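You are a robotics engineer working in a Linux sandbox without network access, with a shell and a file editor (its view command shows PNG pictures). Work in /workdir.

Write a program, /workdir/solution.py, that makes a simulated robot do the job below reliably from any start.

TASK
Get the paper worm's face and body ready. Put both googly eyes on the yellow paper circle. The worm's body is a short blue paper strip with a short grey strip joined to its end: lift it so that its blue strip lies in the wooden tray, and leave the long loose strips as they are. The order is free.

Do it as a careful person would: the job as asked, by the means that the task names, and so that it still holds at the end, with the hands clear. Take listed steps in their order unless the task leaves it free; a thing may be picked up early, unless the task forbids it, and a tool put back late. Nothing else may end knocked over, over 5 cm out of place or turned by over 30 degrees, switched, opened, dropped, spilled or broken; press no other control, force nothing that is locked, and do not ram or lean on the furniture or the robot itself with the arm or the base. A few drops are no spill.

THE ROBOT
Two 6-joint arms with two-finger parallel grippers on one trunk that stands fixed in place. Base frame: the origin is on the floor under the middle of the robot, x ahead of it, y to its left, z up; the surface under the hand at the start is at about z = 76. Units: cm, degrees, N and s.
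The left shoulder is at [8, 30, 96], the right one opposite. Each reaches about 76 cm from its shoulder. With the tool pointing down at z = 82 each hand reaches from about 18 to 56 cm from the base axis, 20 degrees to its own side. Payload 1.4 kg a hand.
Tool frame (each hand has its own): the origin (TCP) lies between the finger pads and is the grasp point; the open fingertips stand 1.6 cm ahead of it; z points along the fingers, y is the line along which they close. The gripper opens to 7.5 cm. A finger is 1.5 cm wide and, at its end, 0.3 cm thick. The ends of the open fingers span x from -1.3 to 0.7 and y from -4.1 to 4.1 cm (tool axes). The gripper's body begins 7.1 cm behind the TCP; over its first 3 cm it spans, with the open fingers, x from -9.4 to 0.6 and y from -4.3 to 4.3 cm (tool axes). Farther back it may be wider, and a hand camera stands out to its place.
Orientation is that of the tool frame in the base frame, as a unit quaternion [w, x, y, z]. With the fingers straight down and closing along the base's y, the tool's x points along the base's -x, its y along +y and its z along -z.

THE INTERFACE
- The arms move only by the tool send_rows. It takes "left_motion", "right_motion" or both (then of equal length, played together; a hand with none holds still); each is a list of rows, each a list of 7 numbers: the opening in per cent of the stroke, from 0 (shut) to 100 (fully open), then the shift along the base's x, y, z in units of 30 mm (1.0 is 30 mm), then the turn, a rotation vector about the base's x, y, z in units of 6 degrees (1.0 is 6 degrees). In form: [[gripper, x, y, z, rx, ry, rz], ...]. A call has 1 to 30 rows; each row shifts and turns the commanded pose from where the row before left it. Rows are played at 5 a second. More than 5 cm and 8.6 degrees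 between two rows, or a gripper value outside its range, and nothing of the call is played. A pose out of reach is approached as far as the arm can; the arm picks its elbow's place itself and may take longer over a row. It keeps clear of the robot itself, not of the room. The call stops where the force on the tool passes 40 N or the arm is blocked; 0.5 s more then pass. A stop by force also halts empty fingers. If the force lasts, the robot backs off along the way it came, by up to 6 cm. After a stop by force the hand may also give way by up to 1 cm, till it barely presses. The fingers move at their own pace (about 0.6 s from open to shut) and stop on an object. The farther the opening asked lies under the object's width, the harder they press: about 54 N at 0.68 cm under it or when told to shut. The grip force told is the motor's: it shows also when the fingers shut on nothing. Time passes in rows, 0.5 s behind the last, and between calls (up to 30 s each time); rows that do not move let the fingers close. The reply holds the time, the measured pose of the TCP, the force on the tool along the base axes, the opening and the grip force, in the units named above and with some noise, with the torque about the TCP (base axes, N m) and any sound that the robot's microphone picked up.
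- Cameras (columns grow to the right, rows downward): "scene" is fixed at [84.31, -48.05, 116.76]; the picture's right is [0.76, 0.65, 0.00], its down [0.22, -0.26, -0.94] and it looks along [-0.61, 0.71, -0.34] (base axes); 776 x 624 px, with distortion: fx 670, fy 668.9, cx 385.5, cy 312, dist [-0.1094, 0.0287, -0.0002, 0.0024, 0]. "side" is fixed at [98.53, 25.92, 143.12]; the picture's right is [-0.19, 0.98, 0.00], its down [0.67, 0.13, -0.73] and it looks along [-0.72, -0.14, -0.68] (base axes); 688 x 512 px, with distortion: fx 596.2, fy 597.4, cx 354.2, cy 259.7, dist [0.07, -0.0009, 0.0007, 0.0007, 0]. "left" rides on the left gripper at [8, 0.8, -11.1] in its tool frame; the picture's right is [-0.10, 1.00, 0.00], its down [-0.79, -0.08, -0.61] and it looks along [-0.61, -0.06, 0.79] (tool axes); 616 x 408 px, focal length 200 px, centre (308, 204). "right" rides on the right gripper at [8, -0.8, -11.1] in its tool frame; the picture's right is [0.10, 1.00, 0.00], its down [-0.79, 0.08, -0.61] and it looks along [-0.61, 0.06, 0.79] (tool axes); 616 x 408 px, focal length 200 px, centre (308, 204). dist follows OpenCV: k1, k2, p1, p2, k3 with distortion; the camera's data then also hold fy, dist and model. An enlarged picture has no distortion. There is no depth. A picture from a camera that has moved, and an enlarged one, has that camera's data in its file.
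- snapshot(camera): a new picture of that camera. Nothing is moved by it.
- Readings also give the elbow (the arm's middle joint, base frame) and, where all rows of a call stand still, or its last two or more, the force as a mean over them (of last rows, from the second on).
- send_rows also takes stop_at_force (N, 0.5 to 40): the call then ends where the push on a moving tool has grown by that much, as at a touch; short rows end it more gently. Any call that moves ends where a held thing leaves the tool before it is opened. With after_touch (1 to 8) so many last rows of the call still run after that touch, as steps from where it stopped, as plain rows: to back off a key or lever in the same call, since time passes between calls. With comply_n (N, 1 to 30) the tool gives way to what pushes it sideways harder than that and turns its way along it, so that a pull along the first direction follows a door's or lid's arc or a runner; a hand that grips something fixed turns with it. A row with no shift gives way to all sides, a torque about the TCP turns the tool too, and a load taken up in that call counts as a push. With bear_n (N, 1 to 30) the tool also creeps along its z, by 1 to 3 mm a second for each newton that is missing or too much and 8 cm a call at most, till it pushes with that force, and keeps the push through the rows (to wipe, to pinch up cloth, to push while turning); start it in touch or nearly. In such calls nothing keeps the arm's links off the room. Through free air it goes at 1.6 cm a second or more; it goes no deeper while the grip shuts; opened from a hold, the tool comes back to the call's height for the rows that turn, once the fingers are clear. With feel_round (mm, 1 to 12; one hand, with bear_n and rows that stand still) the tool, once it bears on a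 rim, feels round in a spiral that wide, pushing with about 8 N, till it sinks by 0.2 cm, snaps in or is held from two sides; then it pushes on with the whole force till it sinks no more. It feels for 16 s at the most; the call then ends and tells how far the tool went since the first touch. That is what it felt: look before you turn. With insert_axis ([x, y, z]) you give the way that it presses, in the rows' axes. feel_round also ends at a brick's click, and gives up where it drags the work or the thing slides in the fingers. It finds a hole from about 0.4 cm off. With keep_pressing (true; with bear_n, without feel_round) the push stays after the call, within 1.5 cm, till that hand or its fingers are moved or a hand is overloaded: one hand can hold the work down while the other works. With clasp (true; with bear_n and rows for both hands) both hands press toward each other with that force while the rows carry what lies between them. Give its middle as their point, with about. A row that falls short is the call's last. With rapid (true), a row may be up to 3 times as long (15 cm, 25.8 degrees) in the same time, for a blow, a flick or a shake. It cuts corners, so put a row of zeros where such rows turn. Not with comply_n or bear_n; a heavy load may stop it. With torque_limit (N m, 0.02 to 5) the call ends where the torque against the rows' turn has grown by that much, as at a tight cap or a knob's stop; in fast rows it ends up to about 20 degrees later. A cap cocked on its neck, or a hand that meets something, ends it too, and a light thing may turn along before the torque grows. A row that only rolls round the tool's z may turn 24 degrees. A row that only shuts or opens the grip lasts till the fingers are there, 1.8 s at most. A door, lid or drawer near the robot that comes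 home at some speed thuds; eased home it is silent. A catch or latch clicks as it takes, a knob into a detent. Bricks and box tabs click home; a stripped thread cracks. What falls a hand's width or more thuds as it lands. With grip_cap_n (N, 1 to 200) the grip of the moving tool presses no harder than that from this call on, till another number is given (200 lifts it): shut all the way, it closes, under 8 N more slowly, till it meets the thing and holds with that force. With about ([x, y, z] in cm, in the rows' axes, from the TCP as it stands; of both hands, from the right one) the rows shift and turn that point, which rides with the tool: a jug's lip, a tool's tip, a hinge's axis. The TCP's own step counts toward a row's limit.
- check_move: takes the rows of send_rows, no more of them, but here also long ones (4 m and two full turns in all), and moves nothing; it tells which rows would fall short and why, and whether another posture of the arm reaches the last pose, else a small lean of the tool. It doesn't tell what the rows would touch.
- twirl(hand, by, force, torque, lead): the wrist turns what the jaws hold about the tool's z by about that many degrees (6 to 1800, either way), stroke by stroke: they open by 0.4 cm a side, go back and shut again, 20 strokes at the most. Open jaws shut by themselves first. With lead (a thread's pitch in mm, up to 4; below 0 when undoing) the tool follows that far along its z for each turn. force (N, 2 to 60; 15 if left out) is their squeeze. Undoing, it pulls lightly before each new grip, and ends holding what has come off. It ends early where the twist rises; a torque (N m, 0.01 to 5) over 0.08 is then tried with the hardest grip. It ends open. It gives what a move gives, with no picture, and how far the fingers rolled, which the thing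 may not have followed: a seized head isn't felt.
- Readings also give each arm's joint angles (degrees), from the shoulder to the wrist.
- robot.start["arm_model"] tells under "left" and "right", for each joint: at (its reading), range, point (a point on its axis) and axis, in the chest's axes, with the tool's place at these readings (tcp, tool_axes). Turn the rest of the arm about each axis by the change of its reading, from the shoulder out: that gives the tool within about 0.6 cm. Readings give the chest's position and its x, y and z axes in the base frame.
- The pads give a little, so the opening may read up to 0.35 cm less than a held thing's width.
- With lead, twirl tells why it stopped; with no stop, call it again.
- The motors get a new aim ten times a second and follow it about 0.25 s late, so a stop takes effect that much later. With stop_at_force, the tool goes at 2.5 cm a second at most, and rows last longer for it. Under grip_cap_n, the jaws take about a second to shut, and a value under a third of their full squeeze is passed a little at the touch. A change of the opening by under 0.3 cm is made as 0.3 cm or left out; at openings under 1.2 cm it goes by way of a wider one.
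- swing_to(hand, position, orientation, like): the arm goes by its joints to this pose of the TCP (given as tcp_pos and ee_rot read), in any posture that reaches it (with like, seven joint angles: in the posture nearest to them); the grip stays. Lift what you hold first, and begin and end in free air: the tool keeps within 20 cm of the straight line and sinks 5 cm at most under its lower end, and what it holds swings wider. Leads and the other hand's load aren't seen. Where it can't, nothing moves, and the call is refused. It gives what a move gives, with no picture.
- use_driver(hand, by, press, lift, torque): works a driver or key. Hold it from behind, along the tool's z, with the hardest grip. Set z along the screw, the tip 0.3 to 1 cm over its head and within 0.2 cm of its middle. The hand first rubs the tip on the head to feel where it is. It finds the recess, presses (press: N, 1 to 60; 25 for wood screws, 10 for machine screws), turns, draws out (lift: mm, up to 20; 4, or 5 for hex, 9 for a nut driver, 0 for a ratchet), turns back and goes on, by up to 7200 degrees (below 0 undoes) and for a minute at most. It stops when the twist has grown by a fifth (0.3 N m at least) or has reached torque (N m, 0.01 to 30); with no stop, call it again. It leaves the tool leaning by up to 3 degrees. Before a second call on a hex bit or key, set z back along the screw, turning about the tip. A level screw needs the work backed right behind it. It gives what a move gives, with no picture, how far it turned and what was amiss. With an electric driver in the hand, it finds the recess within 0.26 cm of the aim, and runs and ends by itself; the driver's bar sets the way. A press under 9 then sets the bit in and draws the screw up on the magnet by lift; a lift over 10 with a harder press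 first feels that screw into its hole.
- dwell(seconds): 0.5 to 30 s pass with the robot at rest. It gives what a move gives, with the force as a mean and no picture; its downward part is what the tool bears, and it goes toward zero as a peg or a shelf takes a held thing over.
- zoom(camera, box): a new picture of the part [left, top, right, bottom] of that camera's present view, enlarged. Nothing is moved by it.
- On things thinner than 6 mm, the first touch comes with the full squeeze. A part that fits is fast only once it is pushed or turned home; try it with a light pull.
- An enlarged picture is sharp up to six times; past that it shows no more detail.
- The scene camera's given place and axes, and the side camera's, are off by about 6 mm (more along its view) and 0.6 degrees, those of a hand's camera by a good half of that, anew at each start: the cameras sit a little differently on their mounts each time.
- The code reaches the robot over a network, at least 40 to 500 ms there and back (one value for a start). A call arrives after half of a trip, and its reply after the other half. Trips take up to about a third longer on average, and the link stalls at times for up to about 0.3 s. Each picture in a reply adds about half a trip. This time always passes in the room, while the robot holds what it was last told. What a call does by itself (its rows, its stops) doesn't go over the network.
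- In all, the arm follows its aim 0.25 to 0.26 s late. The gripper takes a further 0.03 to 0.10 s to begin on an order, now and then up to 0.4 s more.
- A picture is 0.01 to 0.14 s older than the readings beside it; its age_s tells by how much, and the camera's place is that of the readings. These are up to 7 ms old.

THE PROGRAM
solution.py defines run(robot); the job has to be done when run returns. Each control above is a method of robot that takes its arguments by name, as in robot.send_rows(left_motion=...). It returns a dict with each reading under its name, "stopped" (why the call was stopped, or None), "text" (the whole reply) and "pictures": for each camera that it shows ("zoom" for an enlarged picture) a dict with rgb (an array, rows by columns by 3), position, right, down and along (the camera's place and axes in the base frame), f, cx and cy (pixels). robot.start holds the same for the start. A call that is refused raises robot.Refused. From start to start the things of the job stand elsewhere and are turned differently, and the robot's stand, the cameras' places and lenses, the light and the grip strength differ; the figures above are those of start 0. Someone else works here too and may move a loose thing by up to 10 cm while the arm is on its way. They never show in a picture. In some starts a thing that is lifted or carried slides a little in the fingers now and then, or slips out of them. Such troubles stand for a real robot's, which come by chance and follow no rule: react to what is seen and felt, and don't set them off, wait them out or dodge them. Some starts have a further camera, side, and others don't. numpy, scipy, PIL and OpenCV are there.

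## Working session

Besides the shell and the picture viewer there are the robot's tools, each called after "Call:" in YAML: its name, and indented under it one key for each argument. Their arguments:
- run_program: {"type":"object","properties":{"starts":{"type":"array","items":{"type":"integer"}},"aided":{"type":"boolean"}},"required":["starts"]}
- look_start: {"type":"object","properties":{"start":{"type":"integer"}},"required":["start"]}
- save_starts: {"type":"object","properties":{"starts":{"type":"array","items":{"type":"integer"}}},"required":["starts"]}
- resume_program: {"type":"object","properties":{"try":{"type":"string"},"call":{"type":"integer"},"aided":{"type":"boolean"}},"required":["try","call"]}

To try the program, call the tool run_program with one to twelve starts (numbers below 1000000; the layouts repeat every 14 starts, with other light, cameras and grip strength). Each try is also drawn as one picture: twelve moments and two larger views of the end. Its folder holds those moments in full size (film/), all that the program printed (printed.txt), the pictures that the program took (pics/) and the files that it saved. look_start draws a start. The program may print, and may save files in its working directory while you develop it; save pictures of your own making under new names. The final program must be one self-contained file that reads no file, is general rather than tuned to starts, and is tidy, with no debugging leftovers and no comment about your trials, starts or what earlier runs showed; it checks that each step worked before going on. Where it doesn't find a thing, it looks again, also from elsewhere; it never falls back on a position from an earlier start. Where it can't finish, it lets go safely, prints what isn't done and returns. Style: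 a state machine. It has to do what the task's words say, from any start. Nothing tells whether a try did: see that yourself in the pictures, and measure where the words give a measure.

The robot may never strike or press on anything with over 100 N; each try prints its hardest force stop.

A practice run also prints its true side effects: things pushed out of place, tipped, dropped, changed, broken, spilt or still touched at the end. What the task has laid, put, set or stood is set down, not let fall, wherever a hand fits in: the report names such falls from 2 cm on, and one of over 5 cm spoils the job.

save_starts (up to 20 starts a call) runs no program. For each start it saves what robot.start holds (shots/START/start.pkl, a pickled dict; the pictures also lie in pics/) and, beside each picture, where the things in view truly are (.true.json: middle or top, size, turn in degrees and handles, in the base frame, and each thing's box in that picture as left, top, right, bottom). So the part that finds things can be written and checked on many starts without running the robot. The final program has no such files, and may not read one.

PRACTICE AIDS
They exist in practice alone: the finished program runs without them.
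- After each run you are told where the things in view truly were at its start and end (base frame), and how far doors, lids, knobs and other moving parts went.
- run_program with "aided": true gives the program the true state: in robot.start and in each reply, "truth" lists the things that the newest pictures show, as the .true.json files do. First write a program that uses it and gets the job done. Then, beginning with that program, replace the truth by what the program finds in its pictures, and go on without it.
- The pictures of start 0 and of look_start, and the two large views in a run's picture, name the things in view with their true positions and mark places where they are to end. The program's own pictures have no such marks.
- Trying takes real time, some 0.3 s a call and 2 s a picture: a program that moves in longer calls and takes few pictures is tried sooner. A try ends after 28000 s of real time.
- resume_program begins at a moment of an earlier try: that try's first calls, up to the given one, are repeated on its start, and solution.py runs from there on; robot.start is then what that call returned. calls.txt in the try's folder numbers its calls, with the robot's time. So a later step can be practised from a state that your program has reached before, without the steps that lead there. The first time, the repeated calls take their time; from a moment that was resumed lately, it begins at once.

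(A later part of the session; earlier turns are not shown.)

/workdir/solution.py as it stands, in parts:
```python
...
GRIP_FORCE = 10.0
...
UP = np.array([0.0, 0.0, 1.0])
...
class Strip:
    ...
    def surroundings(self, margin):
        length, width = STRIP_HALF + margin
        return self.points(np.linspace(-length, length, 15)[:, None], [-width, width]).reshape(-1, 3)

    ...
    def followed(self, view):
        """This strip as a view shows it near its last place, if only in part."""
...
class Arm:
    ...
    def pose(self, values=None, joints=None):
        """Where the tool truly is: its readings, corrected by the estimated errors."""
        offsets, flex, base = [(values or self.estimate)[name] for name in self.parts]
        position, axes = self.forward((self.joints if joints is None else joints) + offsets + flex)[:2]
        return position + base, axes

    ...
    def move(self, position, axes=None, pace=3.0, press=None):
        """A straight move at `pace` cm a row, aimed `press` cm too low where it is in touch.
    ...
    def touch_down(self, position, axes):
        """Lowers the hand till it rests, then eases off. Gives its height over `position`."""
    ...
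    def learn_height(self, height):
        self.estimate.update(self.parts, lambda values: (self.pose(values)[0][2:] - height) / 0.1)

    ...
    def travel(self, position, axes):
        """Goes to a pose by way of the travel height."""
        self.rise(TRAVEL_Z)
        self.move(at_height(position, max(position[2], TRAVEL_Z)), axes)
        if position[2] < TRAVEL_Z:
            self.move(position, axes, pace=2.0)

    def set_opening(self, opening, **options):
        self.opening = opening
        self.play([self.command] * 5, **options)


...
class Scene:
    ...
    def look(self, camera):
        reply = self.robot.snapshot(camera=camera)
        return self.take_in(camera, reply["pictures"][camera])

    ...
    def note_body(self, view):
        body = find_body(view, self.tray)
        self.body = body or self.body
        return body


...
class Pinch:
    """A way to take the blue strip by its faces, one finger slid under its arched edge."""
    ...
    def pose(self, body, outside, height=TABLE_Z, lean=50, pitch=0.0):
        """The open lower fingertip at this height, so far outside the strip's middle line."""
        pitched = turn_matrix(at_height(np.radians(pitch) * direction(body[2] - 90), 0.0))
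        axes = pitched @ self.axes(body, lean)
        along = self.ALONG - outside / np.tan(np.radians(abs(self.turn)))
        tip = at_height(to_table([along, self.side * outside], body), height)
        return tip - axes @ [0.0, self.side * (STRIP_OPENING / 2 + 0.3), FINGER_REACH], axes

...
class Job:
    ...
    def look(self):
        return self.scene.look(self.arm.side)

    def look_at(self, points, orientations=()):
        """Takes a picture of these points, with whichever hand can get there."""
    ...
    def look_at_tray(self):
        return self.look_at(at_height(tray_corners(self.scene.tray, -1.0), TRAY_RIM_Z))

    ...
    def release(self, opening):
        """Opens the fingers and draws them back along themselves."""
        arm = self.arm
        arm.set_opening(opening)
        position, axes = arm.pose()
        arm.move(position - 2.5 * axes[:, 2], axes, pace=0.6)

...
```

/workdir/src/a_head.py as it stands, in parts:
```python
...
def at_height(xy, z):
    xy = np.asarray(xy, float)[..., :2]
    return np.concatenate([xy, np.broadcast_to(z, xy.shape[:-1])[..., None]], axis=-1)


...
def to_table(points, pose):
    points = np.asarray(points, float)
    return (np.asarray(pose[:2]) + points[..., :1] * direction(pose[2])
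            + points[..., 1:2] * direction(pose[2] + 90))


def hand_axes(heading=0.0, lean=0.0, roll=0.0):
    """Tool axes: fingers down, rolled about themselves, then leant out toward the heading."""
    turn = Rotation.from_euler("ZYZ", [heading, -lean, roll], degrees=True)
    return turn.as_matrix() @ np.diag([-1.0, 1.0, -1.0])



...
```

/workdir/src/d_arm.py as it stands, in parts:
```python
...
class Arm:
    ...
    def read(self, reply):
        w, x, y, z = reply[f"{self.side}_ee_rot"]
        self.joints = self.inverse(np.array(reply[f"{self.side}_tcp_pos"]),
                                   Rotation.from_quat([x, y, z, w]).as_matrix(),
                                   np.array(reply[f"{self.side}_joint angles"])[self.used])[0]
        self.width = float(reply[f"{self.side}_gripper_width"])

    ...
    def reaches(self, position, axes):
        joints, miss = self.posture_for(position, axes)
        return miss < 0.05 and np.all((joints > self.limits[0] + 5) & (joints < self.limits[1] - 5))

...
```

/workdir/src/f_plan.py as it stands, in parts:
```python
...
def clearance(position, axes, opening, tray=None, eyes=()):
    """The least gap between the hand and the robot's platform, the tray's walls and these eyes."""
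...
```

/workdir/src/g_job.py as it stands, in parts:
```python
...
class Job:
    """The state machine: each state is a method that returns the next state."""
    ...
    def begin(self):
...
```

```bash
cd /workdir && cut -c1-230 runs/012_start1/printed.txt | grep -v '^ *\.$'; echo ======; cut -c1-230 runs/012_start9/printed.txt | head -90
```

```text
            body seen [57.68 12.02  7.96] in tray [21.42 -5.44] 11 joint z 76.5 over 20.78
            body seen [58.04 12.37  7.95] in tray [21.75 -5.07] 11 joint z 76.5 over 21.58
            body seen [57.49 11.7   8.56] in tray [21.25 -5.77] 12 joint z 76.5 over 20.65
  1   4.2 INSPECT_BODY
  3   8.2   look left ['circle', 'tray'] strip [[12.1, -8.7, 76.0], [27.1, -5.9, 76.2], [30.2, -2.3, 76.3], [11.8, -6.0, 76.1]] z76.4 0.94
            body seen [57.52 11.82  8.86] in tray [21.   -5.66] 12 joint z 76.5 over 20.39
  3   8.2 PINCH_BODY
            lay left 1 -60 goal [ 36.87  18.67 -30.27] slant -27
  5  13.8   look left [] strip [[12.1, -8.7, 76.0], [27.1, -5.9, 76.2], [30.2, -2.3, 76.3], [11.8, -6.0, 76.1]] z76.4 0.94
            body seen [57.91 12.79  6.56] in tray [21.33 -4.66] 10 joint z 76.5 over 21.34
            lay left 1 -60 goal [ 36.88  18.66 -30.28] slant -27
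  8  17.3   look left [] strip [[12.1, -8.7, 76.0], [27.1, -5.9, 76.2], [30.2, -2.3, 76.3], [11.8, -6.0, 76.1]] z76.4 0.94
            followed (array([0.08, 0.15]), np.float64(0.7))
 13  23.5   touch left dz 0.26 xy [0.29 0.08] at [59.2  15.84 78.1 ]
 14  23.5   look left []
            followed (array([-0.22,  0.27]), np.float64(1.2))
 16  28.6   opening 0.0 -> 0.0 23.8
Setback in pinch_body: the fingers hold no paper
 17  30.6 RECOVER
 18  32.4   opening 2.4 -> 2.4 0.0
 21  35.5   look side ['circle', 'tray']
 22  35.5   look scene ['circle', 'tray']
            body seen [58.48 11.29  9.29] in tray [21.98 -6.13] 13 joint z 76.5 over 21.80
 22  35.5 INSPECT_BODY
 24  41.3   look left ['circle', 'tray'] strip [[12.4, -9.2, 76.0], [27.5, -6.1, 76.2], [30.4, -2.5, 76.3], [12.1, -6.5, 76.1]] z76.4 0.96
            body seen [57.8  11.47  9.88] in tray [21.27 -6.  ] 13 joint z 76.5 over 20.68
 24  41.3 PINCH_BODY
            lay left 1 -60 goal [ 36.91  18.69 -30.3 ] slant -27
 26  47.0   look left [] strip [[12.4, -9.2, 76.0], [27.5, -6.1, 76.2], [30.4, -2.5, 76.3], [12.1, -6.5, 76.1]] z76.4 0.96
            body seen [58.12 12.63  7.88] in tray [21.52 -4.82] 11 joint z 76.5 over 21.35
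            lay left 1 -60 goal [ 36.92  18.69 -30.3 ] slant -27
 29  51.2   look left []
            followed (array([-0.13, -0.15]), np.float64(0.8))
 36  59.2   touch left dz 0.09 xy [ 0.17 -0.01] at [59.34 15.71 78.1 ]
 37  59.2   look left []
            followed (array([-0.23, -0.01]), np.float64(0.9))
 39  64.3   opening 0.0 -> 0.0 32.2
Setback in pinch_body: the fingers hold no paper
 40  66.2 RECOVER
 41  68.0   opening 2.4 -> 2.4 0.0
 44  71.3   look side ['circle', 'tray']
 45  71.3   look scene ['circle', 'tray']
            body seen [59.46 10.02 14.08] in tray [22.99 -7.35] 17 joint z 76.5 over 22.73
 45  71.3 INSPECT_BODY
 47  77.1   look left ['circle', 'tray'] strip [[13.7, -11.2, 76.0], [28.4, -6.8, 76.2], [31.1, -3.0, 76.4], [13.2, -8.4, 76.1]] z76.4 0.96
            body seen [58.82 10.17 14.82] in tray [22.32 -7.25] 18 joint z 76.5 over 21.59
 47  77.1 PINCH_BODY
            lay left 1 -60 goal [ 36.95  18.69 -30.28] slant -27
 49  82.8   look left [] strip [[13.7, -11.2, 76.0], [28.4, -6.8, 76.2], [31.1, -3.0, 76.4], [13.2, -8.4, 76.1]] z76.4 0.96
            body seen [59.22 11.2  12.53] in tray [22.66 -6.21] 16 joint z 76.5 over 22.45
            lay left 1 -60 goal [ 36.95  18.69 -30.29] slant -27
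 52  86.8   look left []
            followed (array([-0.1 ,  0.14]), np.float64(1.0))
 55  91.2   touch left dz -0.07 xy [ 0.27 -0.03] at [60.19 14.36 78.1 ]
 56  91.2   look left []
            followed (array([-0.07, -0.06]), np.float64(0.7))
 58  96.0   opening 0.0 -> 0.16 9.6
 59  98.0 LAY_BODY
            lay left 1 -60 goal [ 36.95  18.69 -30.29] slant -27
 61 102.4   look left ['circle', 'tray'] strip [[-9.0, 2.6, 80.2], [4.6, -3.0, 78.2], [8.7, -1.7, 79.9], [-7.8, 4.2, 82.2]] z80.8 0.74
 65 108.8   opening 2.2 -> 2.16 0.0
 66 111.0 INSPECT_BODY
 69 116.5   look left ['circle', 'tray'] strip [[-9.4, 2.5, 76.5], [5.0, -3.0, 76.6], [9.1, -1.8, 78.2], [-8.3, 5.0, 76.6]] z77.3 0.95
            body seen [ 36.59  18.84 -23.71] in tray [-0.2   0.14] -21 joint z 78.0 over -0.31
 69 116.5 INSPECT_FACE
 71 119.4   look left ['circle'] eyes [[-9.0, 4.0, 0.2], [-9.0, -4.0, 0.2]] C err [-0.14  0.06]
            eyes seen [array([-9.11,  4.06]), array([-9.18, -4.1 ])]
 72 119.4   look side ['circle'] eyes [[-9.0, 4.0, 0.2], [-9.0, -4.0, 0.2]] C err [-0.14  0.04]
 73 119.4   look scene ['circle', 'tray'] eyes [[-9.0, 4.0, 0.2], [-9.0, -4.0, 0.2]] C err [-0.15  0.03]
 73 119.4 GRASP_EYE
 76 124.5   look left [] eyes [[-9.0, 4.0, 0.2], [-9.0, -4.0, 0.2]] C err [-0.15  0.03]
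            eyes seen [array([-9.13,  4.06])]
 79 128.9   touch left dz -0.02 xy [ 0.04 -0.11] at [28.72  2.09 77.6 ]
 80 128.9   look left [] eyes [[-9.0, 4.0, 0.2], [-9.0, -4.0, 0.2]] C err [-0.15  0.03]
            eyes seen [array([-9.05,  4.07])]
 81 132.0   opening 0.0 -> 1.4 7.5
 82 133.8 PLACE_EYE
 84 136.2   look left ['circle'] eyes [[-1.0, 0.7, 1.7], [-9.0, -4.0, 0.2]] C err [-0.14  0.03]
 87 140.5   touch left dz 0.15 xy [-0.02  0.07] at [37.08 -1.19 77.6 ]
 88 142.1   opening 2.4 -> 2.4 0.0
 89 144.2 INSPECT_FACE
 93 147.6   look left ['circle'] eyes [[-0.8, 1.0, 0.2], [-8.7, -3.8, 0.2]] C err [0.18 0.23]
            eyes seen [array([-8.92, -3.9 ]), array([-0.84,  1.05])]
 94 147.6   look side ['circle', 'tray'] eyes [[-0.8, 1.0, 0.2], [-8.7, -3.8, 0.2]] C err [0.09 0.17]
 94 147.6 GRASP_EYE
 97 151.0   look left ['circle'] eyes [[-0.8, 1.0, 0.2], [-8.7, -3.8, 0.2]] C err [0.08 0.17]
            eyes seen [array([-8.96, -3.92]), array([-0.83,  1.08])]
104 159.4   touch left dz 0.29 xy [-0.02  0.16] at [28.81 -5.95 77.6 ]
105 159.4   look left ['circle'] eyes [[-0.8, 1.0, 0.2], [-8.7, -3.8, 0.2]] C err [0.08 0.18]
            eyes seen [array([-0.83,  1.09]), array([-8.9 , -3.97])]
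110 165.7   touch left dz 0.16 xy [-0.16  0.17] at [28.88 -5.99 77.6 ]
111 165.7   look left ['circle'] eyes [[-0.8, 1.0, 0.2], [-8.7, -3.8, 0.2]] C err [0.07 0.18]
            eyes seen [array([-0.85,  1.07]), array([-8.92, -3.92])]
112 168.8   opening 0.0 -> 1.4 14.5
113 170.6 PLACE_EYE
115 173.2   look left ['circle'] eyes [[-0.8, 1.0, 0.2], [0.5, -0.9, 1.6]] C err [0.06 0.18]
122 181.2   touch left dz 0.30 xy [-0.21  0.14] at [38.29 -2.68 77.6 ]
123 183.0   opening 2.4 -> 2.4 0.0
124 185.1 INSPECT_FACE
128 188.5   look left ['circle'] eyes [[-0.7, 1.2, 0.2], [0.5, -0.3, 0.2]] C err [0.48 0.46]
            eyes seen [array([-0.72,  1.15]), array([ 0.46, -0.39])]
128 188.5 INSPECT_BODY
130 191.5   look left ['circle', 'tray'] strip [[-9.4, 2.5, 76.5], [5.0, -3.0, 76.6], [9.1, -1.8, 78.2], [-8.3, 5.0, 76.6]] z77.3 0.95
            body seen [ 36.87  18.99 -23.17] in tray [-0.15  0.18] -20 joint z 78.0 over -0.36
130 191.5 FINISH
cpu 6 done {'body', 'eyes'} {'body': 5, 'slides': 0, 'eyes': 3}
                                                                                                                                                                                                                                      
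======
            body seen [52.35 26.35  8.41] in tray [ -4.25 -19.03] -88 joint z 76.5 over 22.05
            body seen [53.46 26.36  7.73] in tray [ -4.35 -20.14] -88 joint z 76.5 over 23.01
  1   4.8 INSPECT_BODY
  3   6.8   look left ['circle', 'tray'] strip [[5.4, 10.3, 76.0], [5.0, 25.6, 76.2], [2.0, 29.2, 76.3], [2.7, 10.5, 76.1]] z76.4 0.94
            body seen [53.09 26.39  8.15] in tray [ -4.19 -19.8 ] -88 joint z 76.5 over 22.61
  3   6.8 PINCH_BODY
            lay left 1 -60 goal [ 32.96  28.51 302.93] slant 27
  5  10.8   look left ['circle', 'tray']
            body seen [53.13 26.87  8.45] in tray [ -3.79 -20.06] -88 joint z 76.5 over 22.95
            lay left 1 -60 goal [ 32.79  28.54 303.01] slant 27
  8  17.4   look left [] strip [[5.4, 10.3, 76.0], [5.0, 25.6, 76.2], [2.0, 29.2, 76.3], [2.7, 10.5, 76.1]] z76.4 0.94
            followed (array([0.01, 0.07]), np.float64(-1.5))
 15  26.9   touch left dz 0.51 xy [ 0.07 -0.13] at [54.33 29.96 78.1 ]
 16  26.9   look left [] strip [[5.4, 10.3, 76.0], [5.0, 25.6, 76.2], [2.0, 29.2, 76.3], [2.7, 10.5, 76.1]] z76.4 0.94
            followed (array([-0.82,  0.23]), np.float64(-0.8))
 18  32.1   opening 0.0 -> 0.08 43.8
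 19  34.2 LAY_BODY
            lay left 1 -60 goal [ 32.73  28.55 303.06] slant 27
 21  39.3   look left ['circle', 'tray'] strip [[-7.3, -5.0, 80.6], [5.3, 7.8, 76.6], [2.7, 7.6, 80.4], [-7.5, -3.5, 82.9]] z80.3 0.67
 23  44.4   opening 2.2 -> 2.18 0.1
 24  46.7 INSPECT_BODY
 27  51.1   look left ['circle', 'tray'] strip [[-6.1, -3.9, 76.5], [8.4, 5.3, 79.1], [6.8, 8.9, 81.3], [-7.5, -1.4, 76.7]] z79.5 0.92
 29  54.3   look left ['circle', 'tray'] strip [[-6.1, -3.9, 76.5], [8.4, 5.3, 79.1], [6.8, 8.9, 81.3], [-7.5, -1.4, 76.7]] z79.5 0.92
 29  54.3 SEARCH body
 30  54.3   look side ['circle', 'tray'] strip [[-6.1, -3.9, 76.5], [8.4, 5.3, 79.1], [6.8, 8.9, 81.3], [-7.5, -1.4, 76.7]] z79.5 0.92
 31  54.3   look scene [] strip [[-6.1, -3.9, 76.5], [8.4, 5.3, 79.1], [6.8, 8.9, 81.3], [-7.5, -1.4, 76.7]] z79.5 0.92
 33  59.0   look left ['circle', 'tray'] strip [[-6.1, -3.9, 76.5], [8.4, 5.3, 79.1], [6.8, 8.9, 81.3], [-7.5, -1.4, 76.7]] z79.5 0.92
 35  63.0   look left ['tray'] strip [[-6.1, -3.9, 76.5], [8.4, 5.3, 79.1], [6.8, 8.9, 81.3], [-7.5, -1.4, 76.7]] z79.5 0.92
 37  66.8   look left [] strip [[-6.1, -3.9, 76.5], [8.4, 5.3, 79.1], [6.8, 8.9, 81.3], [-7.5, -1.4, 76.7]] z79.5 0.92
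 39  70.7   look left []
 41  75.5   look left [] strip [[-6.1, -3.9, 76.5], [8.4, 5.3, 79.1], [6.8, 8.9, 81.3], [-7.5, -1.4, 76.7]] z79.5 0.92
 43  80.1   look left []
 45  83.3   look left []
 47  87.0   look left ['circle', 'tray'] strip [[-6.1, -3.9, 76.5], [8.4, 5.3, 79.1], [6.8, 8.9, 81.3], [-7.5, -1.4, 76.7]] z79.5 0.92
Setback in inspect_body: not found: body
 47  87.0 RECOVER
 48  87.0   look side ['circle', 'tray'] strip [[-6.1, -3.9, 76.5], [8.4, 5.3, 79.1], [6.8, 8.9, 81.3], [-7.5, -1.4, 76.7]] z79.5 0.92
 49  87.0   look scene [] strip [[-6.1, -3.9, 76.5], [8.4, 5.3, 79.1], [6.8, 8.9, 81.3], [-7.5, -1.4, 76.7]] z79.5 0.92
 49  87.0 INSPECT_BODY
 51  90.9   look left ['circle', 'tray'] strip [[-6.1, -3.9, 76.5], [8.4, 5.3, 79.1], [6.8, 8.9, 81.3], [-7.5, -1.4, 76.7]] z79.5 0.92
 53  93.4   look left ['circle', 'tray'] strip [[-6.1, -3.9, 76.5], [8.4, 5.3, 79.1], [6.8, 8.9, 81.3], [-7.5, -1.4, 76.7]] z79.5 0.92
 53  93.4 SEARCH body
 54  93.4   look side ['circle', 'tray'] strip [[-6.1, -3.9, 76.5], [8.4, 5.3, 79.1], [6.8, 8.9, 81.3], [-7.5, -1.4, 76.7]] z79.5 0.92
 55  93.4   look scene [] strip [[-6.1, -3.9, 76.5], [8.4, 5.3, 79.1], [6.8, 8.9, 81.3], [-7.5, -1.4, 76.7]] z79.5 0.92
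 57  98.7   look left ['circle'] strip [[-6.1, -3.9, 76.5], [8.4, 5.3, 79.1], [6.8, 8.9, 81.3], [-7.5, -1.4, 76.7]] z79.5 0.92
 59 101.8   look left ['circle', 'tray'] strip [[-6.1, -3.9, 76.5], [8.4, 5.3, 79.1], [6.8, 8.9, 81.3], [-7.5, -1.4, 76.7]] z79.5 0.92
 61 105.5   look left [] strip [[-6.1, -3.9, 76.5], [8.4, 5.3, 79.1], [6.8, 8.9, 81.3], [-7.5, -1.4, 76.7]] z79.5 0.92
 63 109.5   look left []
 65 114.2   look left ['circle'] strip [[-6.1, -3.9, 76.5], [8.4, 5.3, 79.1], [6.8, 8.9, 81.3], [-7.5, -1.4, 76.7]] z79.5 0.92
 67 118.7   look left []
 69 122.1   look left []
 71 126.0   look left ['circle', 'tray'] strip [[-6.1, -3.9, 76.5], [8.4, 5.3, 79.1], [6.8, 8.9, 81.3], [-7.5, -1.4, 76.7]] z79.5 0.92
Setback in inspect_body: not found: body
 71 126.0 RECOVER
 72 126.0   look side ['circle', 'tray'] strip [[-6.1, -3.9, 76.5], [8.4, 5.3, 79.1], [6.8, 8.9, 81.3], [-7.5, -1.4, 76.7]] z79.5 0.92
 73 126.0   look scene [] strip [[-6.1, -3.9, 76.5], [8.4, 5.3, 79.1], [6.8, 8.9, 81.3], [-7.5, -1.4, 76.7]] z79.5 0.92
 73 126.0 INSPECT_BODY
 75 130.9   look left ['circle', 'tray'] strip [[-6.1, -3.9, 76.5], [8.4, 5.3, 79.1], [6.8, 8.9, 81.3], [-7.5, -1.4, 76.7]] z79.5 0.92
 77 133.9   look left ['tray'] strip [[-6.1, -3.9, 76.5], [8.4, 5.3, 79.1], [6.8, 8.9, 81.3], [-7.5, -1.4, 76.7]] z79.5 0.92
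 77 133.9 SEARCH body
 78 133.9   look side ['circle', 'tray'] strip [[-6.1, -3.9, 76.5], [8.4, 5.3, 79.1], [6.8, 8.9, 81.3], [-7.5, -1.4, 76.7]] z79.5 0.92
 79 133.9   look scene [] strip [[-6.1, -3.9, 76.5], [8.4, 5.3, 79.1], [6.8, 8.9, 81.3], [-7.5, -1.4, 76.7]] z79.5 0.92
 81 140.9   look left ['circle'] strip [[-6.1, -3.9, 76.5], [8.4, 5.3, 79.1], [6.8, 8.9, 81.3], [-7.5, -1.4, 76.7]] z79.5 0.92
 83 144.3   look left ['circle', 'tray'] strip [[-6.1, -3.9, 76.5], [8.4, 5.3, 79.1], [6.8, 8.9, 81.3], [-7.5, -1.4, 76.7]] z79.5 0.92
 85 148.0   look left [] strip [[-6.1, -3.9, 76.5], [8.4, 5.3, 79.1], [6.8, 8.9, 81.3], [-7.5, -1.4, 76.7]] z79.5 0.92
 87 151.8   look left []
 89 156.6   look left [] strip [[-6.1, -3.9, 76.5], [8.4, 5.3, 79.1], [6.8, 8.9, 81.3], [-7.5, -1.4, 76.7]] z79.5 0.92
 91 161.0   look left []
 93 164.4   look left []
 95 168.3   look left ['circle', 'tray'] strip [[-6.1, -3.9, 76.5], [8.4, 5.3, 79.1], [6.8, 8.9, 81.3], [-7.5, -1.4, 76.7]] z79.5 0.92
Setback in inspect_body: not found: body
 95 168.3 RECOVER
 96 168.3   look side ['circle', 'tray'] strip [[-6.1, -3.9, 76.5], [8.4, 5.3, 79.1], [6.8, 8.9, 81.3], [-7.5, -1.4, 76.7]] z79.5 0.92
 97 168.3   look scene [] strip [[-6.1, -3.9, 76.5], [8.4, 5.3, 79.1], [6.8, 8.9, 81.3], [-7.5, -1.4, 76.7]] z79.5 0.92
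 97 168.3 INSPECT_FACE
 99 172.2   look left ['circle'] eyes [[-9.0, 4.0, 0.2], [-9.0, -4.0, 0.2]] C err [-0.29 -0.02]
            eyes seen [array([-9.04,  4.07]), array([-9.07, -3.99])]
100 172.2   look side ['circle', 'tray'] eyes [[-9.0, 4.0, 0.2], [-9.0, -4.0, 0.2]] C err [-0.29 -0.03]
100 172.2 GRASP_EYE
103 175.7   look left ['circle'] eyes [[-9.0, 4.0, 0.2], [-9.0, -4.0, 0.2]] C err [-0.28 -0.04]
            eyes seen [array([-9.01,  4.03]), array([-9.  , -4.02])]
106 180.8   touch left dz 0.09 xy [-0.04 -0.03] at [23.72  8.94 77.6 ]
107 180.8   look left ['circle'] eyes [[-9.0, 4.0, 0.2], [-9.0, -4.0, 0.2]] C err [-0.27 -0.04]
            eyes seen [array([-9.07,  4.06]), array([-9.06, -4.04])]
108 184.2   opening 0.0 -> 1.43 6.9
109 186.1 PLACE_EYE
111 190.4   look left ['circle', 'tray'] eyes [[-9.0, 4.0, 0.2], [-1.0, 0.6, 1.6]] C err [-0.27 -0.  ]
115 196.5   touch left dz 0.14 xy [-0.18  0.19] at [31.8  13.59 77.6 ]
116 198.2   opening 2.4 -> 2.44 0.0
117 200.5 INSPECT_FACE
```

View /workdir/runs/012_start9/film.png

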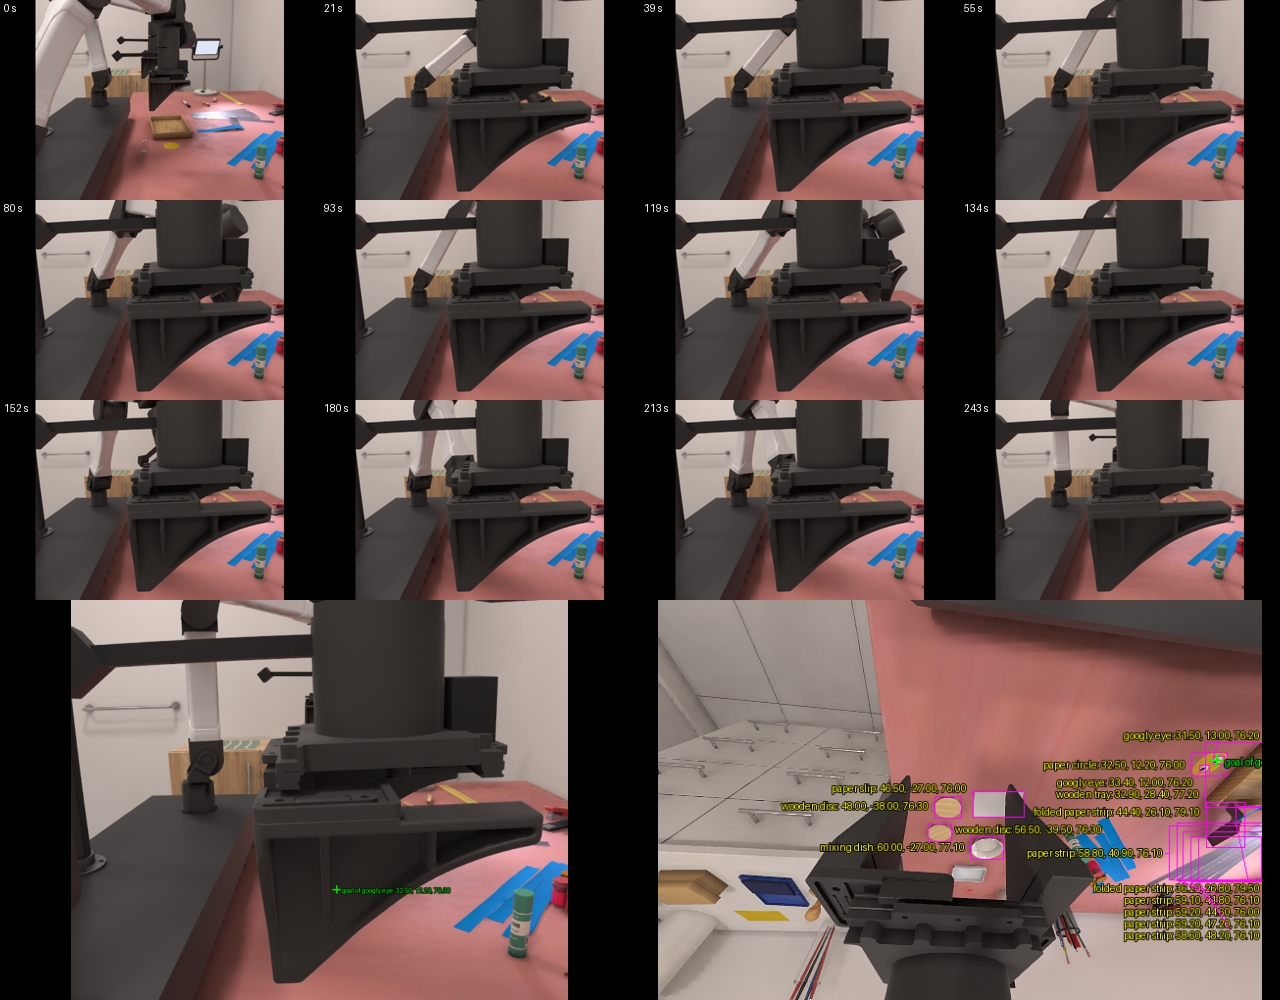

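```bash
cd /workdir && ls runs/012_start9/pics | head -30; ls runs/012_start1/pics | head -60; cat mont.py; cat runs/012_start1/calls.txt | head -20 | cut -c1-200
```

```text
000_left.json
000_left.png
000_right.json
000_right.png
000_scene.json
000_scene.png
000_side.json
000_side.png
004_left.json
004_left.png
006_left.json
006_left.png
010_left.json
010_left.png
020_left.json
020_left.png
027_left.json
027_left.png
035_left.json
035_left.png
037_left.json
037_left.png
038_side.json
038_side.png
039_scene.json
039_scene.png
041_left.json
041_left.png
044_left.json
044_left.png
000_left.json
000_left.png
000_right.json
000_right.png
000_scene.json
000_scene.png
000_side.json
000_side.png
004_left.json
004_left.png
007_left.json
007_left.png
010_left.json
010_left.png
017_left.json
017_left.png
026_side.json
026_side.png
027_scene.json
027_scene.png
030_left.json
030_left.png
033_left.json
033_left.png
036_left.json
036_left.png
046_left.json
046_left.png
055_side.json
055_side.png
056_scene.json
056_scene.png
059_left.json
059_left.png
062_left.json
062_left.png
065_left.json
065_left.png
070_left.json
070_left.png
077_left.json
077_left.png
087_left.json
087_left.png
089_left.json
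089_left.png
090_side.json
090_side.png
091_scene.json
091_scene.png
094_left.json
094_left.png
099_left.json
099_left.png
104_left.json
104_left.png
114_left.json
114_left.png
115_side.json
115_side.png
import sys,cv2,numpy as np
def mont(files,out,cols,w,labels=None):
    ims=[]
    for i,f in enumerate(files):
        im=cv2.imread(f) if isinstance(f,str) else f
        if im is None: im=np.zeros((int(w*.75),w,3),np.uint8)
        im=cv2.resize(im,(w,int(im.shape[0]*w/im.shape[1])),interpolation=cv2.INTER_AREA if w<im.shape[1] else cv2.INTER_CUBIC)
        cv2.putText(im,labels[i] if labels else str(i),(4,16),0,0.5,(0,255,255),1)
        ims.append(im)
    h=max(i.shape[0] for i in ims)
    ims=[np.pad(i,((0,h-i.shape[0]),(0,0),(0,0))) for i in ims]
    while len(ims)%cols: ims.append(np.zeros_like(ims[0]))
    cv2.imwrite(out,np.vstack([np.hstack(ims[i:i+cols]) for i in range(0,len(ims),cols)]))
if __name__=='__main__':
    fs=sys.argv[4:]
    mont(fs,sys.argv[1],int(sys.argv[2]),int(sys.argv[3]),[f[-28:] for f in fs])
1 4.2 s send_rows
2 8.2 s send_rows
3 8.2 s snapshot
4 13.8 s send_rows
5 13.9 s snapshot
6 16.1 s send_rows
7 17.3 s send_rows
8 17.4 s snapshot
9 18.5 s send_rows
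10 19.4 s send_rows
11 20.4 s send_rows
12 22.6 s send_rows
13 23.5 s send_rows
14 23.6 s snapshot
15 25.8 s send_rows
16 28.6 s send_rows
17 30.6 s send_rows
18 32.4 s send_rows
19 34.5 s send_rows
20 35.5 s send_rows
```

```bash
cd /workdir && A=runs/012_start1/pics; B=runs/012_start9/pics; python mont.py v/a.png 3 616 $A/017_left.png $A/046_left.png $A/070_left.png $B/020_left.png $B/027_left.png $B/035_left.png $B/037_left.png $B/038_side.png $A/087_left.png
```

```text
(no output)
```

View /workdir/v/a.png

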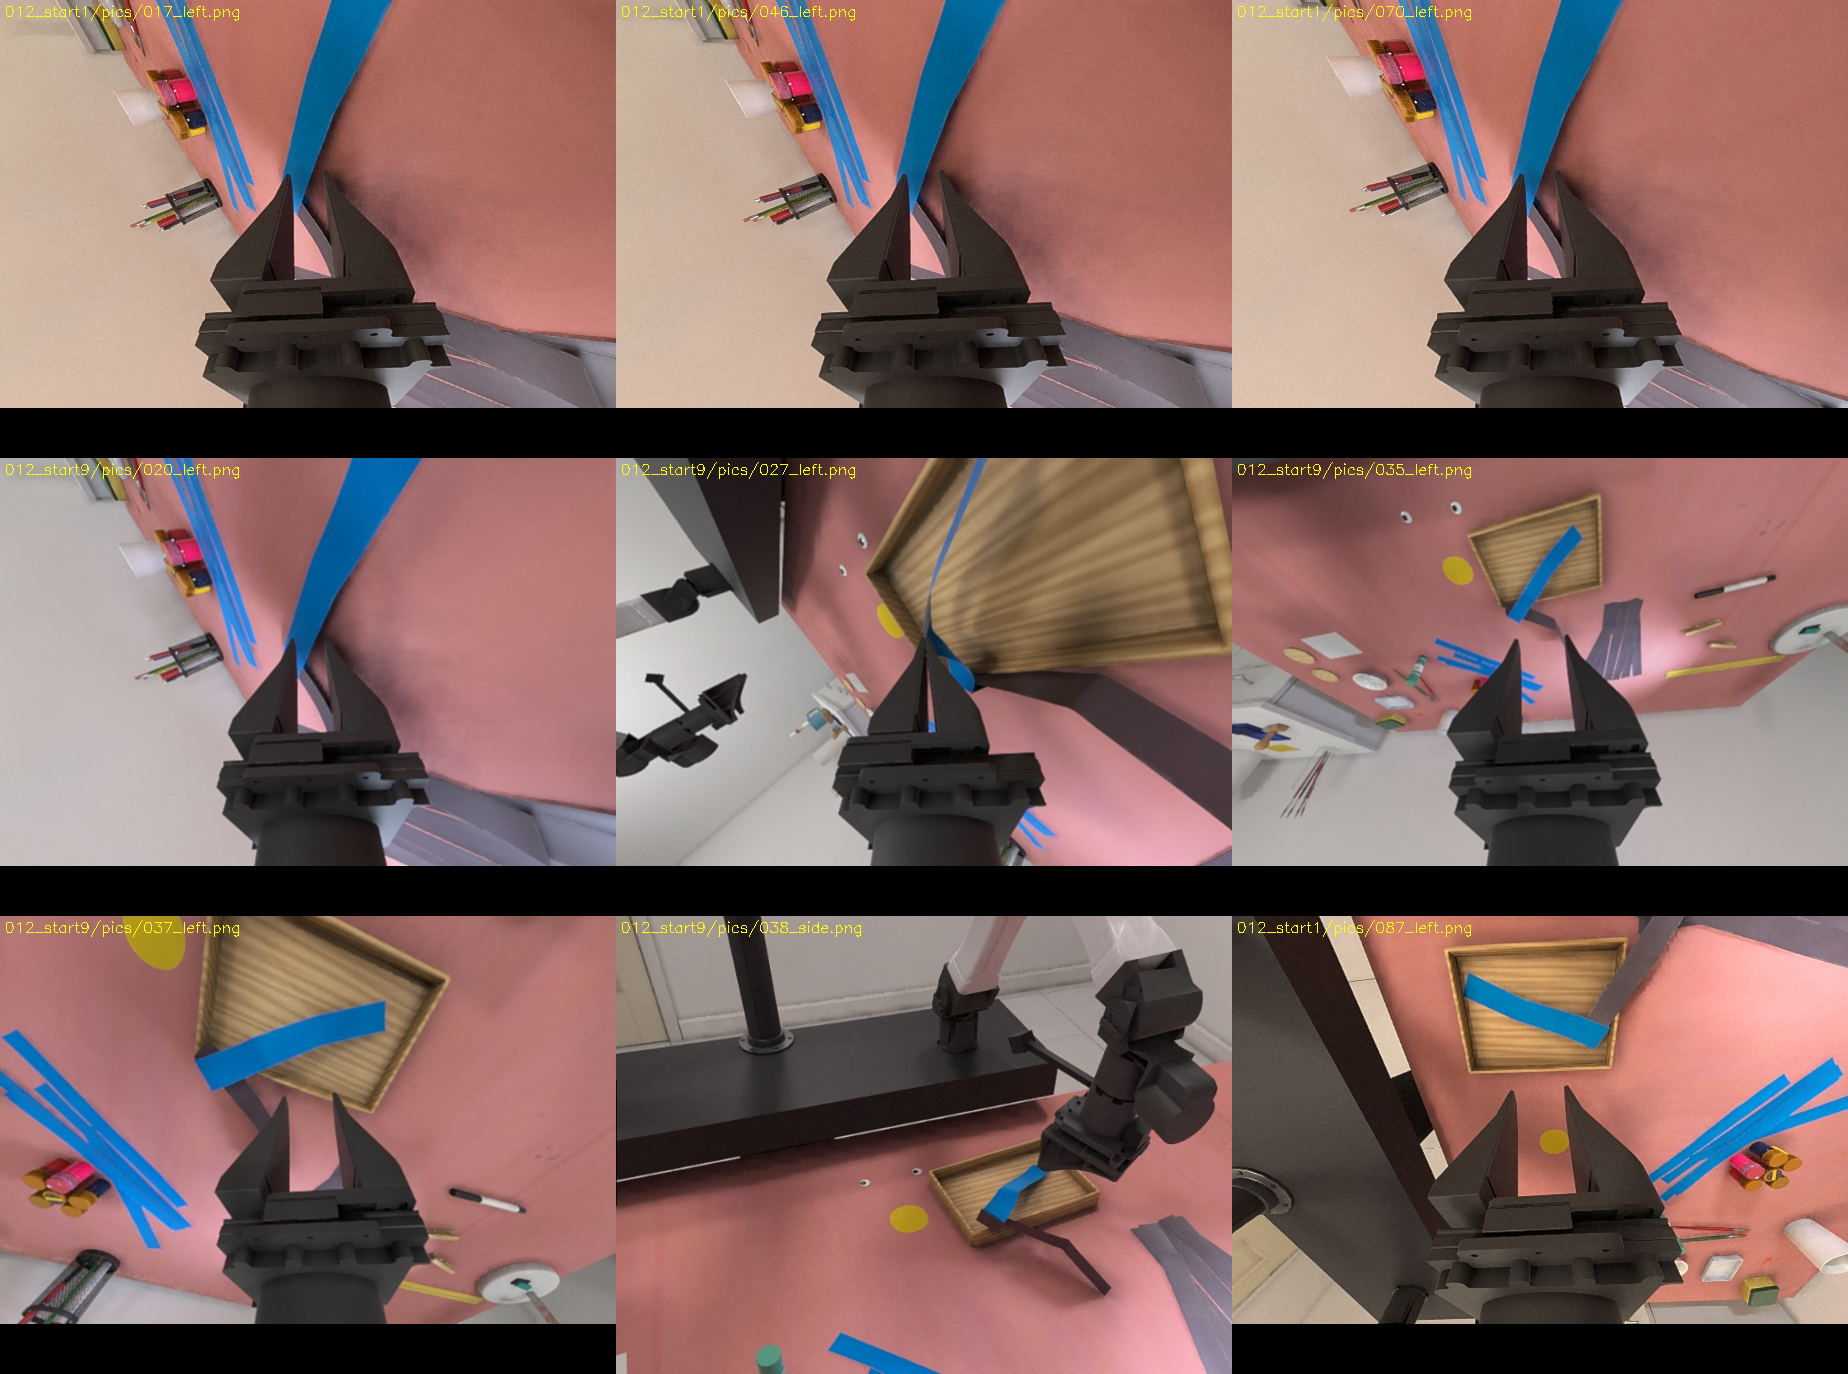

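```bash
cd /workdir && cat tp.py | head -40; cat col.py
```

```text
import sys,pickle,time,glob
exec(''.join(open(f).read() for f in sorted(glob.glob('src/[a-g]_*.py'))))
np.set_printoptions(precision=1,suppress=True,linewidth=200)
class R: pass
for s in range(14):
    r=R();r.start=pickle.load(open(f'shots/{s}/start.pkl','rb'));J=Job(r);S=J.scene;J.use=lambda a:0;J.begin()
    p=S.body.pose;t0=time.time();o=[]
    try:
        pinch=plan_pinch(J.arms,p,S.tray);a=pinch.arm;goal=pinch.plan_lay(p,S.tray)
        o+=[a.side,pinch.side,pinch.turn,round(wrap(goal[2])),'slant',round(wrap(goal[2]-S.tray[2],180)),'%.1fs'%(time.time()-t0)];t0=time.time()
        for i in(0,1):
            arm,lean,op,(P,A)=plan_eye(J.arms,S.eyes[i],[S.eyes[1-i]],S.circle,S.tray);o+=['|',arm.side,lean,op,round(heading_of(-A[:,0])),'%.1f'%clearance(P,A,op,S.tray),'%.1fs'%(time.time()-t0)];t0=time.time()
        arm,op,ps=plan_press(J.arms,Strip.resting(goal+[1,1,5],S.tray),goal,S.tray);o+=['|',arm.side,op,'%.1fs'%(time.time()-t0)]
    except Setback as e: o.append(e)
    print(s,*o)
import pickle,json,glob,numpy as np,cv2
np.set_printoptions(precision=2,suppress=True,linewidth=200)
def truth(s):
    T={}
    for f in glob.glob(f'shots/{s}/pics/*.true.json'):
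        for t in json.load(open(f))['things']:
            if 'centre' in t: T.setdefault(t['name'],{})[tuple(t['centre'])]=t
    return {k:[v[c] for c in sorted(v)] for k,v in T.items()}
if __name__=='__main__':
  S={}
  for s in range(40):
    d=pickle.load(open(f'shots/{s}/start.pkl','rb'));T=truth(s)
    if 'side' not in d['pictures']: print('no side',s)
    for cam,p in d['pictures'].items():
        im=p['rgb'].astype(float);H,W=im.shape[:2]
        for t in json.load(open(f'shots/{s}/pics/000_{cam}.true.json'))['things']:
            if 'box' not in t: continue
            l,tp,r,b=t['box']
            if l<2 or tp<2 or r>W-3 or b>H-3: continue
            cx,cy=(l+r)//2,(tp+b)//2
            if t['name']=='paper circle':
                c=np.median(im[cy-2:cy+3,cx-2:cx+3].reshape(-1,3),0)
                if c[0]>c[2]*1.5:
                    S.setdefault('yellow',[]).append(c)
                    c=np.median(np.r_[im[tp-2,l:r],im[b+2,l:r]],0); S.setdefault('table',[]).append(c)
            if t['name']=='wooden tray':
                c=np.median(im[cy-8:cy+9,cx-8:cx+9].reshape(-1,3),0)
                if c[0]>c[2]*1.3: S.setdefault('wood',[]).append(c)
            if t['name']=='googly eye' and r-l>=10:
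                q=im[tp:b+1,l:r+1].reshape(-1,3);o=np.argsort(q[:,2])
                S.setdefault('white',[]).append(q[o[-4:]].mean(0));S.setdefault('pupil',[]).append(q[o[:3]].mean(0))
        m=(im[...,2]>im[...,0]+60)
        if m.sum()>200: S.setdefault('blue',[]).append(np.median(im[m],0))
  for k,v in S.items():
    v=np.array(v);R,G,B=v.T;pc=lambda x:np.percentile(x,[0,3,50,97,100])
    print(k,len(v),'max',pc(v.max(1)),'G/R',pc(G/(R+1)),'(G-B)/R',pc((G-B)/(R+1)),'(G-B)/(R-B)',pc((G-B)/(R-B+.1)))
```

```bash
cd /workdir && cat > tr.py <<'E'
import sys,pickle,time,glob
exec(''.join(open(f).read() for f in sorted(glob.glob('src/[a-g]_*.py'))))
np.set_printoptions(precision=1,suppress=True,linewidth=200)
class R: pass
for s in range(14):
    r=R();r.start=pickle.load(open(f'shots/{s}/start.pkl','rb'));J=Job(r);S=J.scene;J.use=lambda a:0;J.begin()
    p=S.body.pose;o=[]
    for arm,side,flip in ((J.arms[0],1,1),(J.arms[0],1,-1),(J.arms[0],-1,1),(J.arms[1],-1,1),(J.arms[1],-1,-1)):
        o.append('|')
        for lean in (50,58,66):
            ok=[]
            for skew in range(-40,71,5):
                A=hand_axes(p[2]-side*(90-skew),lean,side*90*flip)
                tip=at_height(to_table([3.3,side*1.0],p),76)
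                P=tip-A@[0,side*flip*1.4,1.6]
                if arm.reaches(P,A) and clearance(P,A,2.2,S.tray)>.3: ok.append(skew)
            o.append('%3d'%min(ok,key=abs) if ok else '  -')
    print('%2d'%s,p,S.tray,*o)
print(J.arms[0].limits,J.arms[0].joint_points,J.arms[0].rest_tcp)
E
python tr.py
```

```text
 0 [63.1 11.6  7.5] [34.  26.5 87.5] |  30  25  20 |  40  35  30 |   -   -  70 |   -  55  50 |  45  30  25
 1 [57.5 11.7  8.6] [36.6 18.7 -3.3] |  10   5   5 |  35  35  30 |  65  60  60 |  40  35  30 |  40  35  30
 2 [58.2 16.2  8.2] [29.  21.5 91.9] |  10  10  10 |  40  40  35 |  60  55  55 |  60  45  40 |  30  30  25
 3 [58.7 16.3  8. ] [30.3 21.3 93.4] |  20  15  15 |  40  40  35 |  65  60  60 |  65  50  40 |  35  30  25
 4 [68.4 16.5  7.3] [ 47.1  19.5 195.2] |  45  40  40 |  50  50  45 |   -   -   - |   -   -   - |   -   -   -
 5 [58.4 21.1  7.4] [ 36.2  25.  -10.1] |  15  15  10 |  45  45  40 |  50  50  45 |   -   -  55 |   -   -  25
 6 [68.3 11.8  9.2] [47.6 23.2  1.9] |  40  35  30 |  40  35  30 |   -   -   - |   -   -   - |   -   -   -
 7 [67.8  5.4  8. ] [45.8 13.8 67. ] |  40  35  30 |  30  30  25 |   -   -   - |   -   -  65 |   -  55  35
 8 [64.2 21.1  8.8] [42.5 37.1  9.2] |  30  25  25 |  45  40  35 |  65  60  60 |   -   -   - |   -   -   -
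 9 [53.5 26.4  7.7] [33.  28.6 96. ] |   5   5  10 |  55  50  45 |  30  35  35 |   -  65  45 |   -  35  20
10 [58.2 16.3  6.6] [38.7 31.5 95.2] |  10  10  10 |  40  35  30 |  55  55  50 |  60  45  40 |  30  25  20
11 [69.4 16.7 10.7] [ 47.2  21.2 100.9] |  50  40  35 |  40  35  30 |   -   -   - |   -   -   - |   -   -   -
12 [57.7 11.4  9. ] [31.7 23.3 96.8] |   5   5   0 |  35  35  30 |  65  65  60 |  45  40  35 |  30  25  20
13 [57.4  6.2  8.4] [ 33.7  21.5 -42.7] |   5   0   0 |  30  30  25 |  70  70  65 |  30  25  25 |  35  35  30
[[-148.  -88.    2.  -88.    2. -118.]
 [ 173.  118.  175.   88.  178.  118.]] [[  6.   30.   91.9]
 [  7.8  29.2  96. ]
 [ 16.9  25.6 120.5]
 [ 40.2  16.3 118.2]
 [ 43.9  14.8 110.9]
 [ 40.3  16.2 107.3]] [36.  16.1 94.2]
```

```bash
cd /workdir && cat > hook_pinch.py <<'E'

CONF=[(50,30,2.2),(60,30,2.2),(65,30,2.2),(68,30,2.2),(65,15,2.2),(65,45,2.2),(65,30,1.5),(65,30,3.0)]
def HOOK(robot,job):
    global STRIP_OPENING
    job.begin();S=job.scene;arm=job.arms[0];job.look_at_tray()
    home=None;k=0
    def z(tag):
        r=robot.zoom(camera='left',box=[248,125,368,215]);cv2.imwrite(f'z{k}{tag}.png',r['pictures']['zoom']['rgb'][...,::-1])
    for k,(lean,skew,op) in enumerate(CONF):
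        STRIP_OPENING=op
        p=Pinch(arm,1,skew)
        v=job.look_at(S.body.surroundings(1.0));body=S.note_body(v) or S.body.followed(v)
        if home is None: home=body.pose.copy()
        print('CONF',lean,skew,op,'body',body.pose)
        P,A=p.pose(body.pose,2.6,lean=lean)
        if not arm.reaches(P,A): print('no reach');continue
        arm.opening=op;arm.travel(P+3*UP,A)
        dz=arm.touch_down(P,A);arm.learn_height(P[2])
        body=body.followed(job.look()) or body
        P,A=p.pose(body.pose,0.0,lean=lean)
        arm.move(P+0.05*UP,A,pace=0.5,press=0.0);print('   in: err',arm.pose()[0]-P);z('a')
        arm.set_opening(0.0,grip_cap_n=GRIP_FORCE);z('b')
        arm.move(P+2.5*UP,A,pace=1.0);z('c');print('   lifted width',arm.width,robot.last['left_grasp_force'])
        held=arm.width>0.03
        if held:
            P,A=p.pose(home,0.9,76.3,lean=lean);arm.move(P+.7*UP,A,pace=1.0);arm.move(P,A,pace=.5)
        job.release(op)
    job.done={'body','eyes'}
    job.begin=lambda:job.finish
E
cat src/*.py dev2.py hook_pinch.py > solution.py
```

```text
(no output)
```

Call:
run_program:
  starts: [1]
  aided: true

```text
start 1: the program ran to its end; ended at 259 s after 173 calls; force stops 0; side effects: none; picture: runs/013_start1/film.png
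truly, at the start (base frame, cm): googly eye middle [29.0, 2.0, 76.2], turned -90.0 degrees; paper circle middle [38.0, -2.0, 76.0], its own corners [[36.1, -0.1, 76.0], [36.1, -3.9, 76.0], [39.9, -3.9, 76.0], [39.9, -0.1, 76.0]], 100% lying open; googly eye middle [29.0, -6.0, 76.2], turned -90.0 degrees; folded paper strip middle [59.4, 11.8, 76.4], its own corners [[48.7, 9.1, 76.0], [63.9, 11.1, 76.2], [67.1, 14.5, 76.3], [48.6, 11.8, 76.1]], 94% lying open; wooden tray top [37.1, 18.4, 76.5], turned -3.0 degrees; wooden tray middle [37.1, 18.4, 77.2], turned -3.0 degrees; glue cap middle [59.0, -22.0, 83.4], turned -90.0 degrees; glue stick middle [59.0, -22.0, 80.3], turned -90.0 degrees; glue stick knob middle [59.0, -22.0, 76.6], turned to -0.0 degrees (shut 0.0, open 360.0); paper strip middle [63.7, -4.6, 76.1], its own corners [[73.0, 7.2, 76.1], [52.8, -14.6, 76.1], [54.6, -16.4, 76.1], [74.8, 5.5, 76.1]], 100% lying open; pen cap middle [49.7, 45.5, 76.6], turned -171.0 degrees; paper strip middle [63.8, 25.9, 76.1], its own corners [[78.7, 24.6, 76.2], [49.4, 29.6, 76.2], [48.9, 26.9, 76.1], [78.2, 22.1, 76.1]], 100% lying open; paper strip middle [64.1, 26.8, 76.1], its own corners [[79.0, 27.8, 76.3], [49.3, 28.1, 76.1], [49.3, 25.5, 76.1], [79.0, 25.6, 76.2]], 100% lying open; folded paper strip middle [66.0, 18.8, 76.5], its own corners [[65.7, 27.1, 76.3], [63.8, 10.9, 76.2], [66.8, 14.5, 76.3], [69.1, 29.4, 76.1]], 94% lying open
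truly, at the end (base frame, cm): googly eye middle [29.0, 2.0, 76.2], turned -90.0 degrees; paper circle middle [38.0, -2.0, 76.0], its own corners [[36.1, -0.1, 76.0], [36.1, -3.9, 76.0], [39.9, -3.9, 76.0], [39.9, -0.1, 76.0]], 100% lying open; googly eye middle [29.0, -6.0, 76.2], turned -90.0 degrees; folded paper strip middle [60.2, 11.4, 76.4], its own corners [[50.0, 7.5, 76.0], [64.8, 11.3, 76.2], [67.6, 15.0, 76.3], [49.5, 10.2, 76.1]], 96% lying open; wooden tray top [37.1, 18.4, 76.5], turned -3.0 degrees; wooden tray middle [37.1, 18.4, 77.2], turned -3.0 degrees; paper slip middle [51.5, -42.0, 76.0], its own corners [[47.4, -37.0, 76.0], [48.2, -47.5, 76.0], [55.5, -47.0, 76.0], [54.8, -36.5, 76.0]], 100% lying open; pen cap middle [49.7, 45.5, 76.6], turned -171.0 degrees; felt pen middle [48.8, 50.9, 76.6], turned -171.0 degrees; glue cap middle [59.0, -22.0, 83.4], turned -90.0 degrees; glue stick middle [59.0, -22.0, 80.3], turned -90.0 degrees; peg's sprung half middle [59.2, 48.4, 77.1], turned to -0.0 degrees (shut 0.0, open 14.0); glue stick knob middle [59.0, -22.0, 76.6], turned to -0.0 degrees (shut 0.0, open 360.0); clothes peg middle [59.0, 49.0, 76.4], turned -70.0 degrees; mixing dish middle [65.0, -42.0, 77.1], turned -90.0 degrees; paper strip middle [63.6, 35.0, 76.1], its own corners [[77.4, 39.8, 76.1], [49.0, 32.7, 76.1], [49.7, 30.2, 76.0], [78.1, 37.2, 76.1]], 100% lying open
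truly, parts that move: glue stick knob turns from 0 (shut) to 360 (open) degrees: -0 at the start, -0 to -0 on the way, -0 at the end; peg's sprung half turns from 0 (shut) to 14 (open) degrees: -0 at the start, -0 to -0 on the way, -0 at the end
body seen [60.32  9.46 16.23] in tray [24.1  -7.92] 19 joint z 76.5 over 23.39
CONF 65 30 1.5 body [60.32  9.46 16.23]
137 207.4   touch left dz -0.02 xy [-0.02 -0.18] at [60.6  13.16 77.63]
138 207.4   look left []
            followed (array([-0.47,  0.19]), np.float64(-1.5))
   in: err [0.03 0.06 0.1 ]
141 212.1   opening 0.0 -> 0.14 31.3
   lifted width 0.14 31.2
147 219.2   opening 1.5 -> 1.45 0.0
151 226.7   look left []
            body seen [58.1  11.87 13.91] in tray [21.75 -5.63] 17 joint z 76.5 over 20.99
CONF 65 30 3.0 body [58.1  11.87 13.91]
159 239.2   touch left dz -0.07 xy [-0.25 -0.14] at [58.74 15.32 78.31]
160 239.2   look left [] strip [[12.7, -9.5, 76.0], [27.5, -5.4, 76.2], [30.1, -1.6, 76.3], [12.2, -6.9, 76.1]] z76.4 0.96
            followed (array([-0.71,  0.13]), np.float64(-1.7))
   in: err [-0.2  -0.01  0.02]
163 245.1   opening 0.0 -> 0.16 20.0
   lifted width 0.16 20.1
169 251.1   opening 3.0 -> 2.96 0.0
170 253.3 FINISH
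cpu 4 done {'body', 'eyes'} {}
                                                                                                                                                                                                                                                                                                                                                                                                                                                                                                                                                                                                                                                                                                                                                                                                                                                                                                                                                                                                                                                                                                                                                                                                                                                                                                                                                                                                                                                                                                                                                            .
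```

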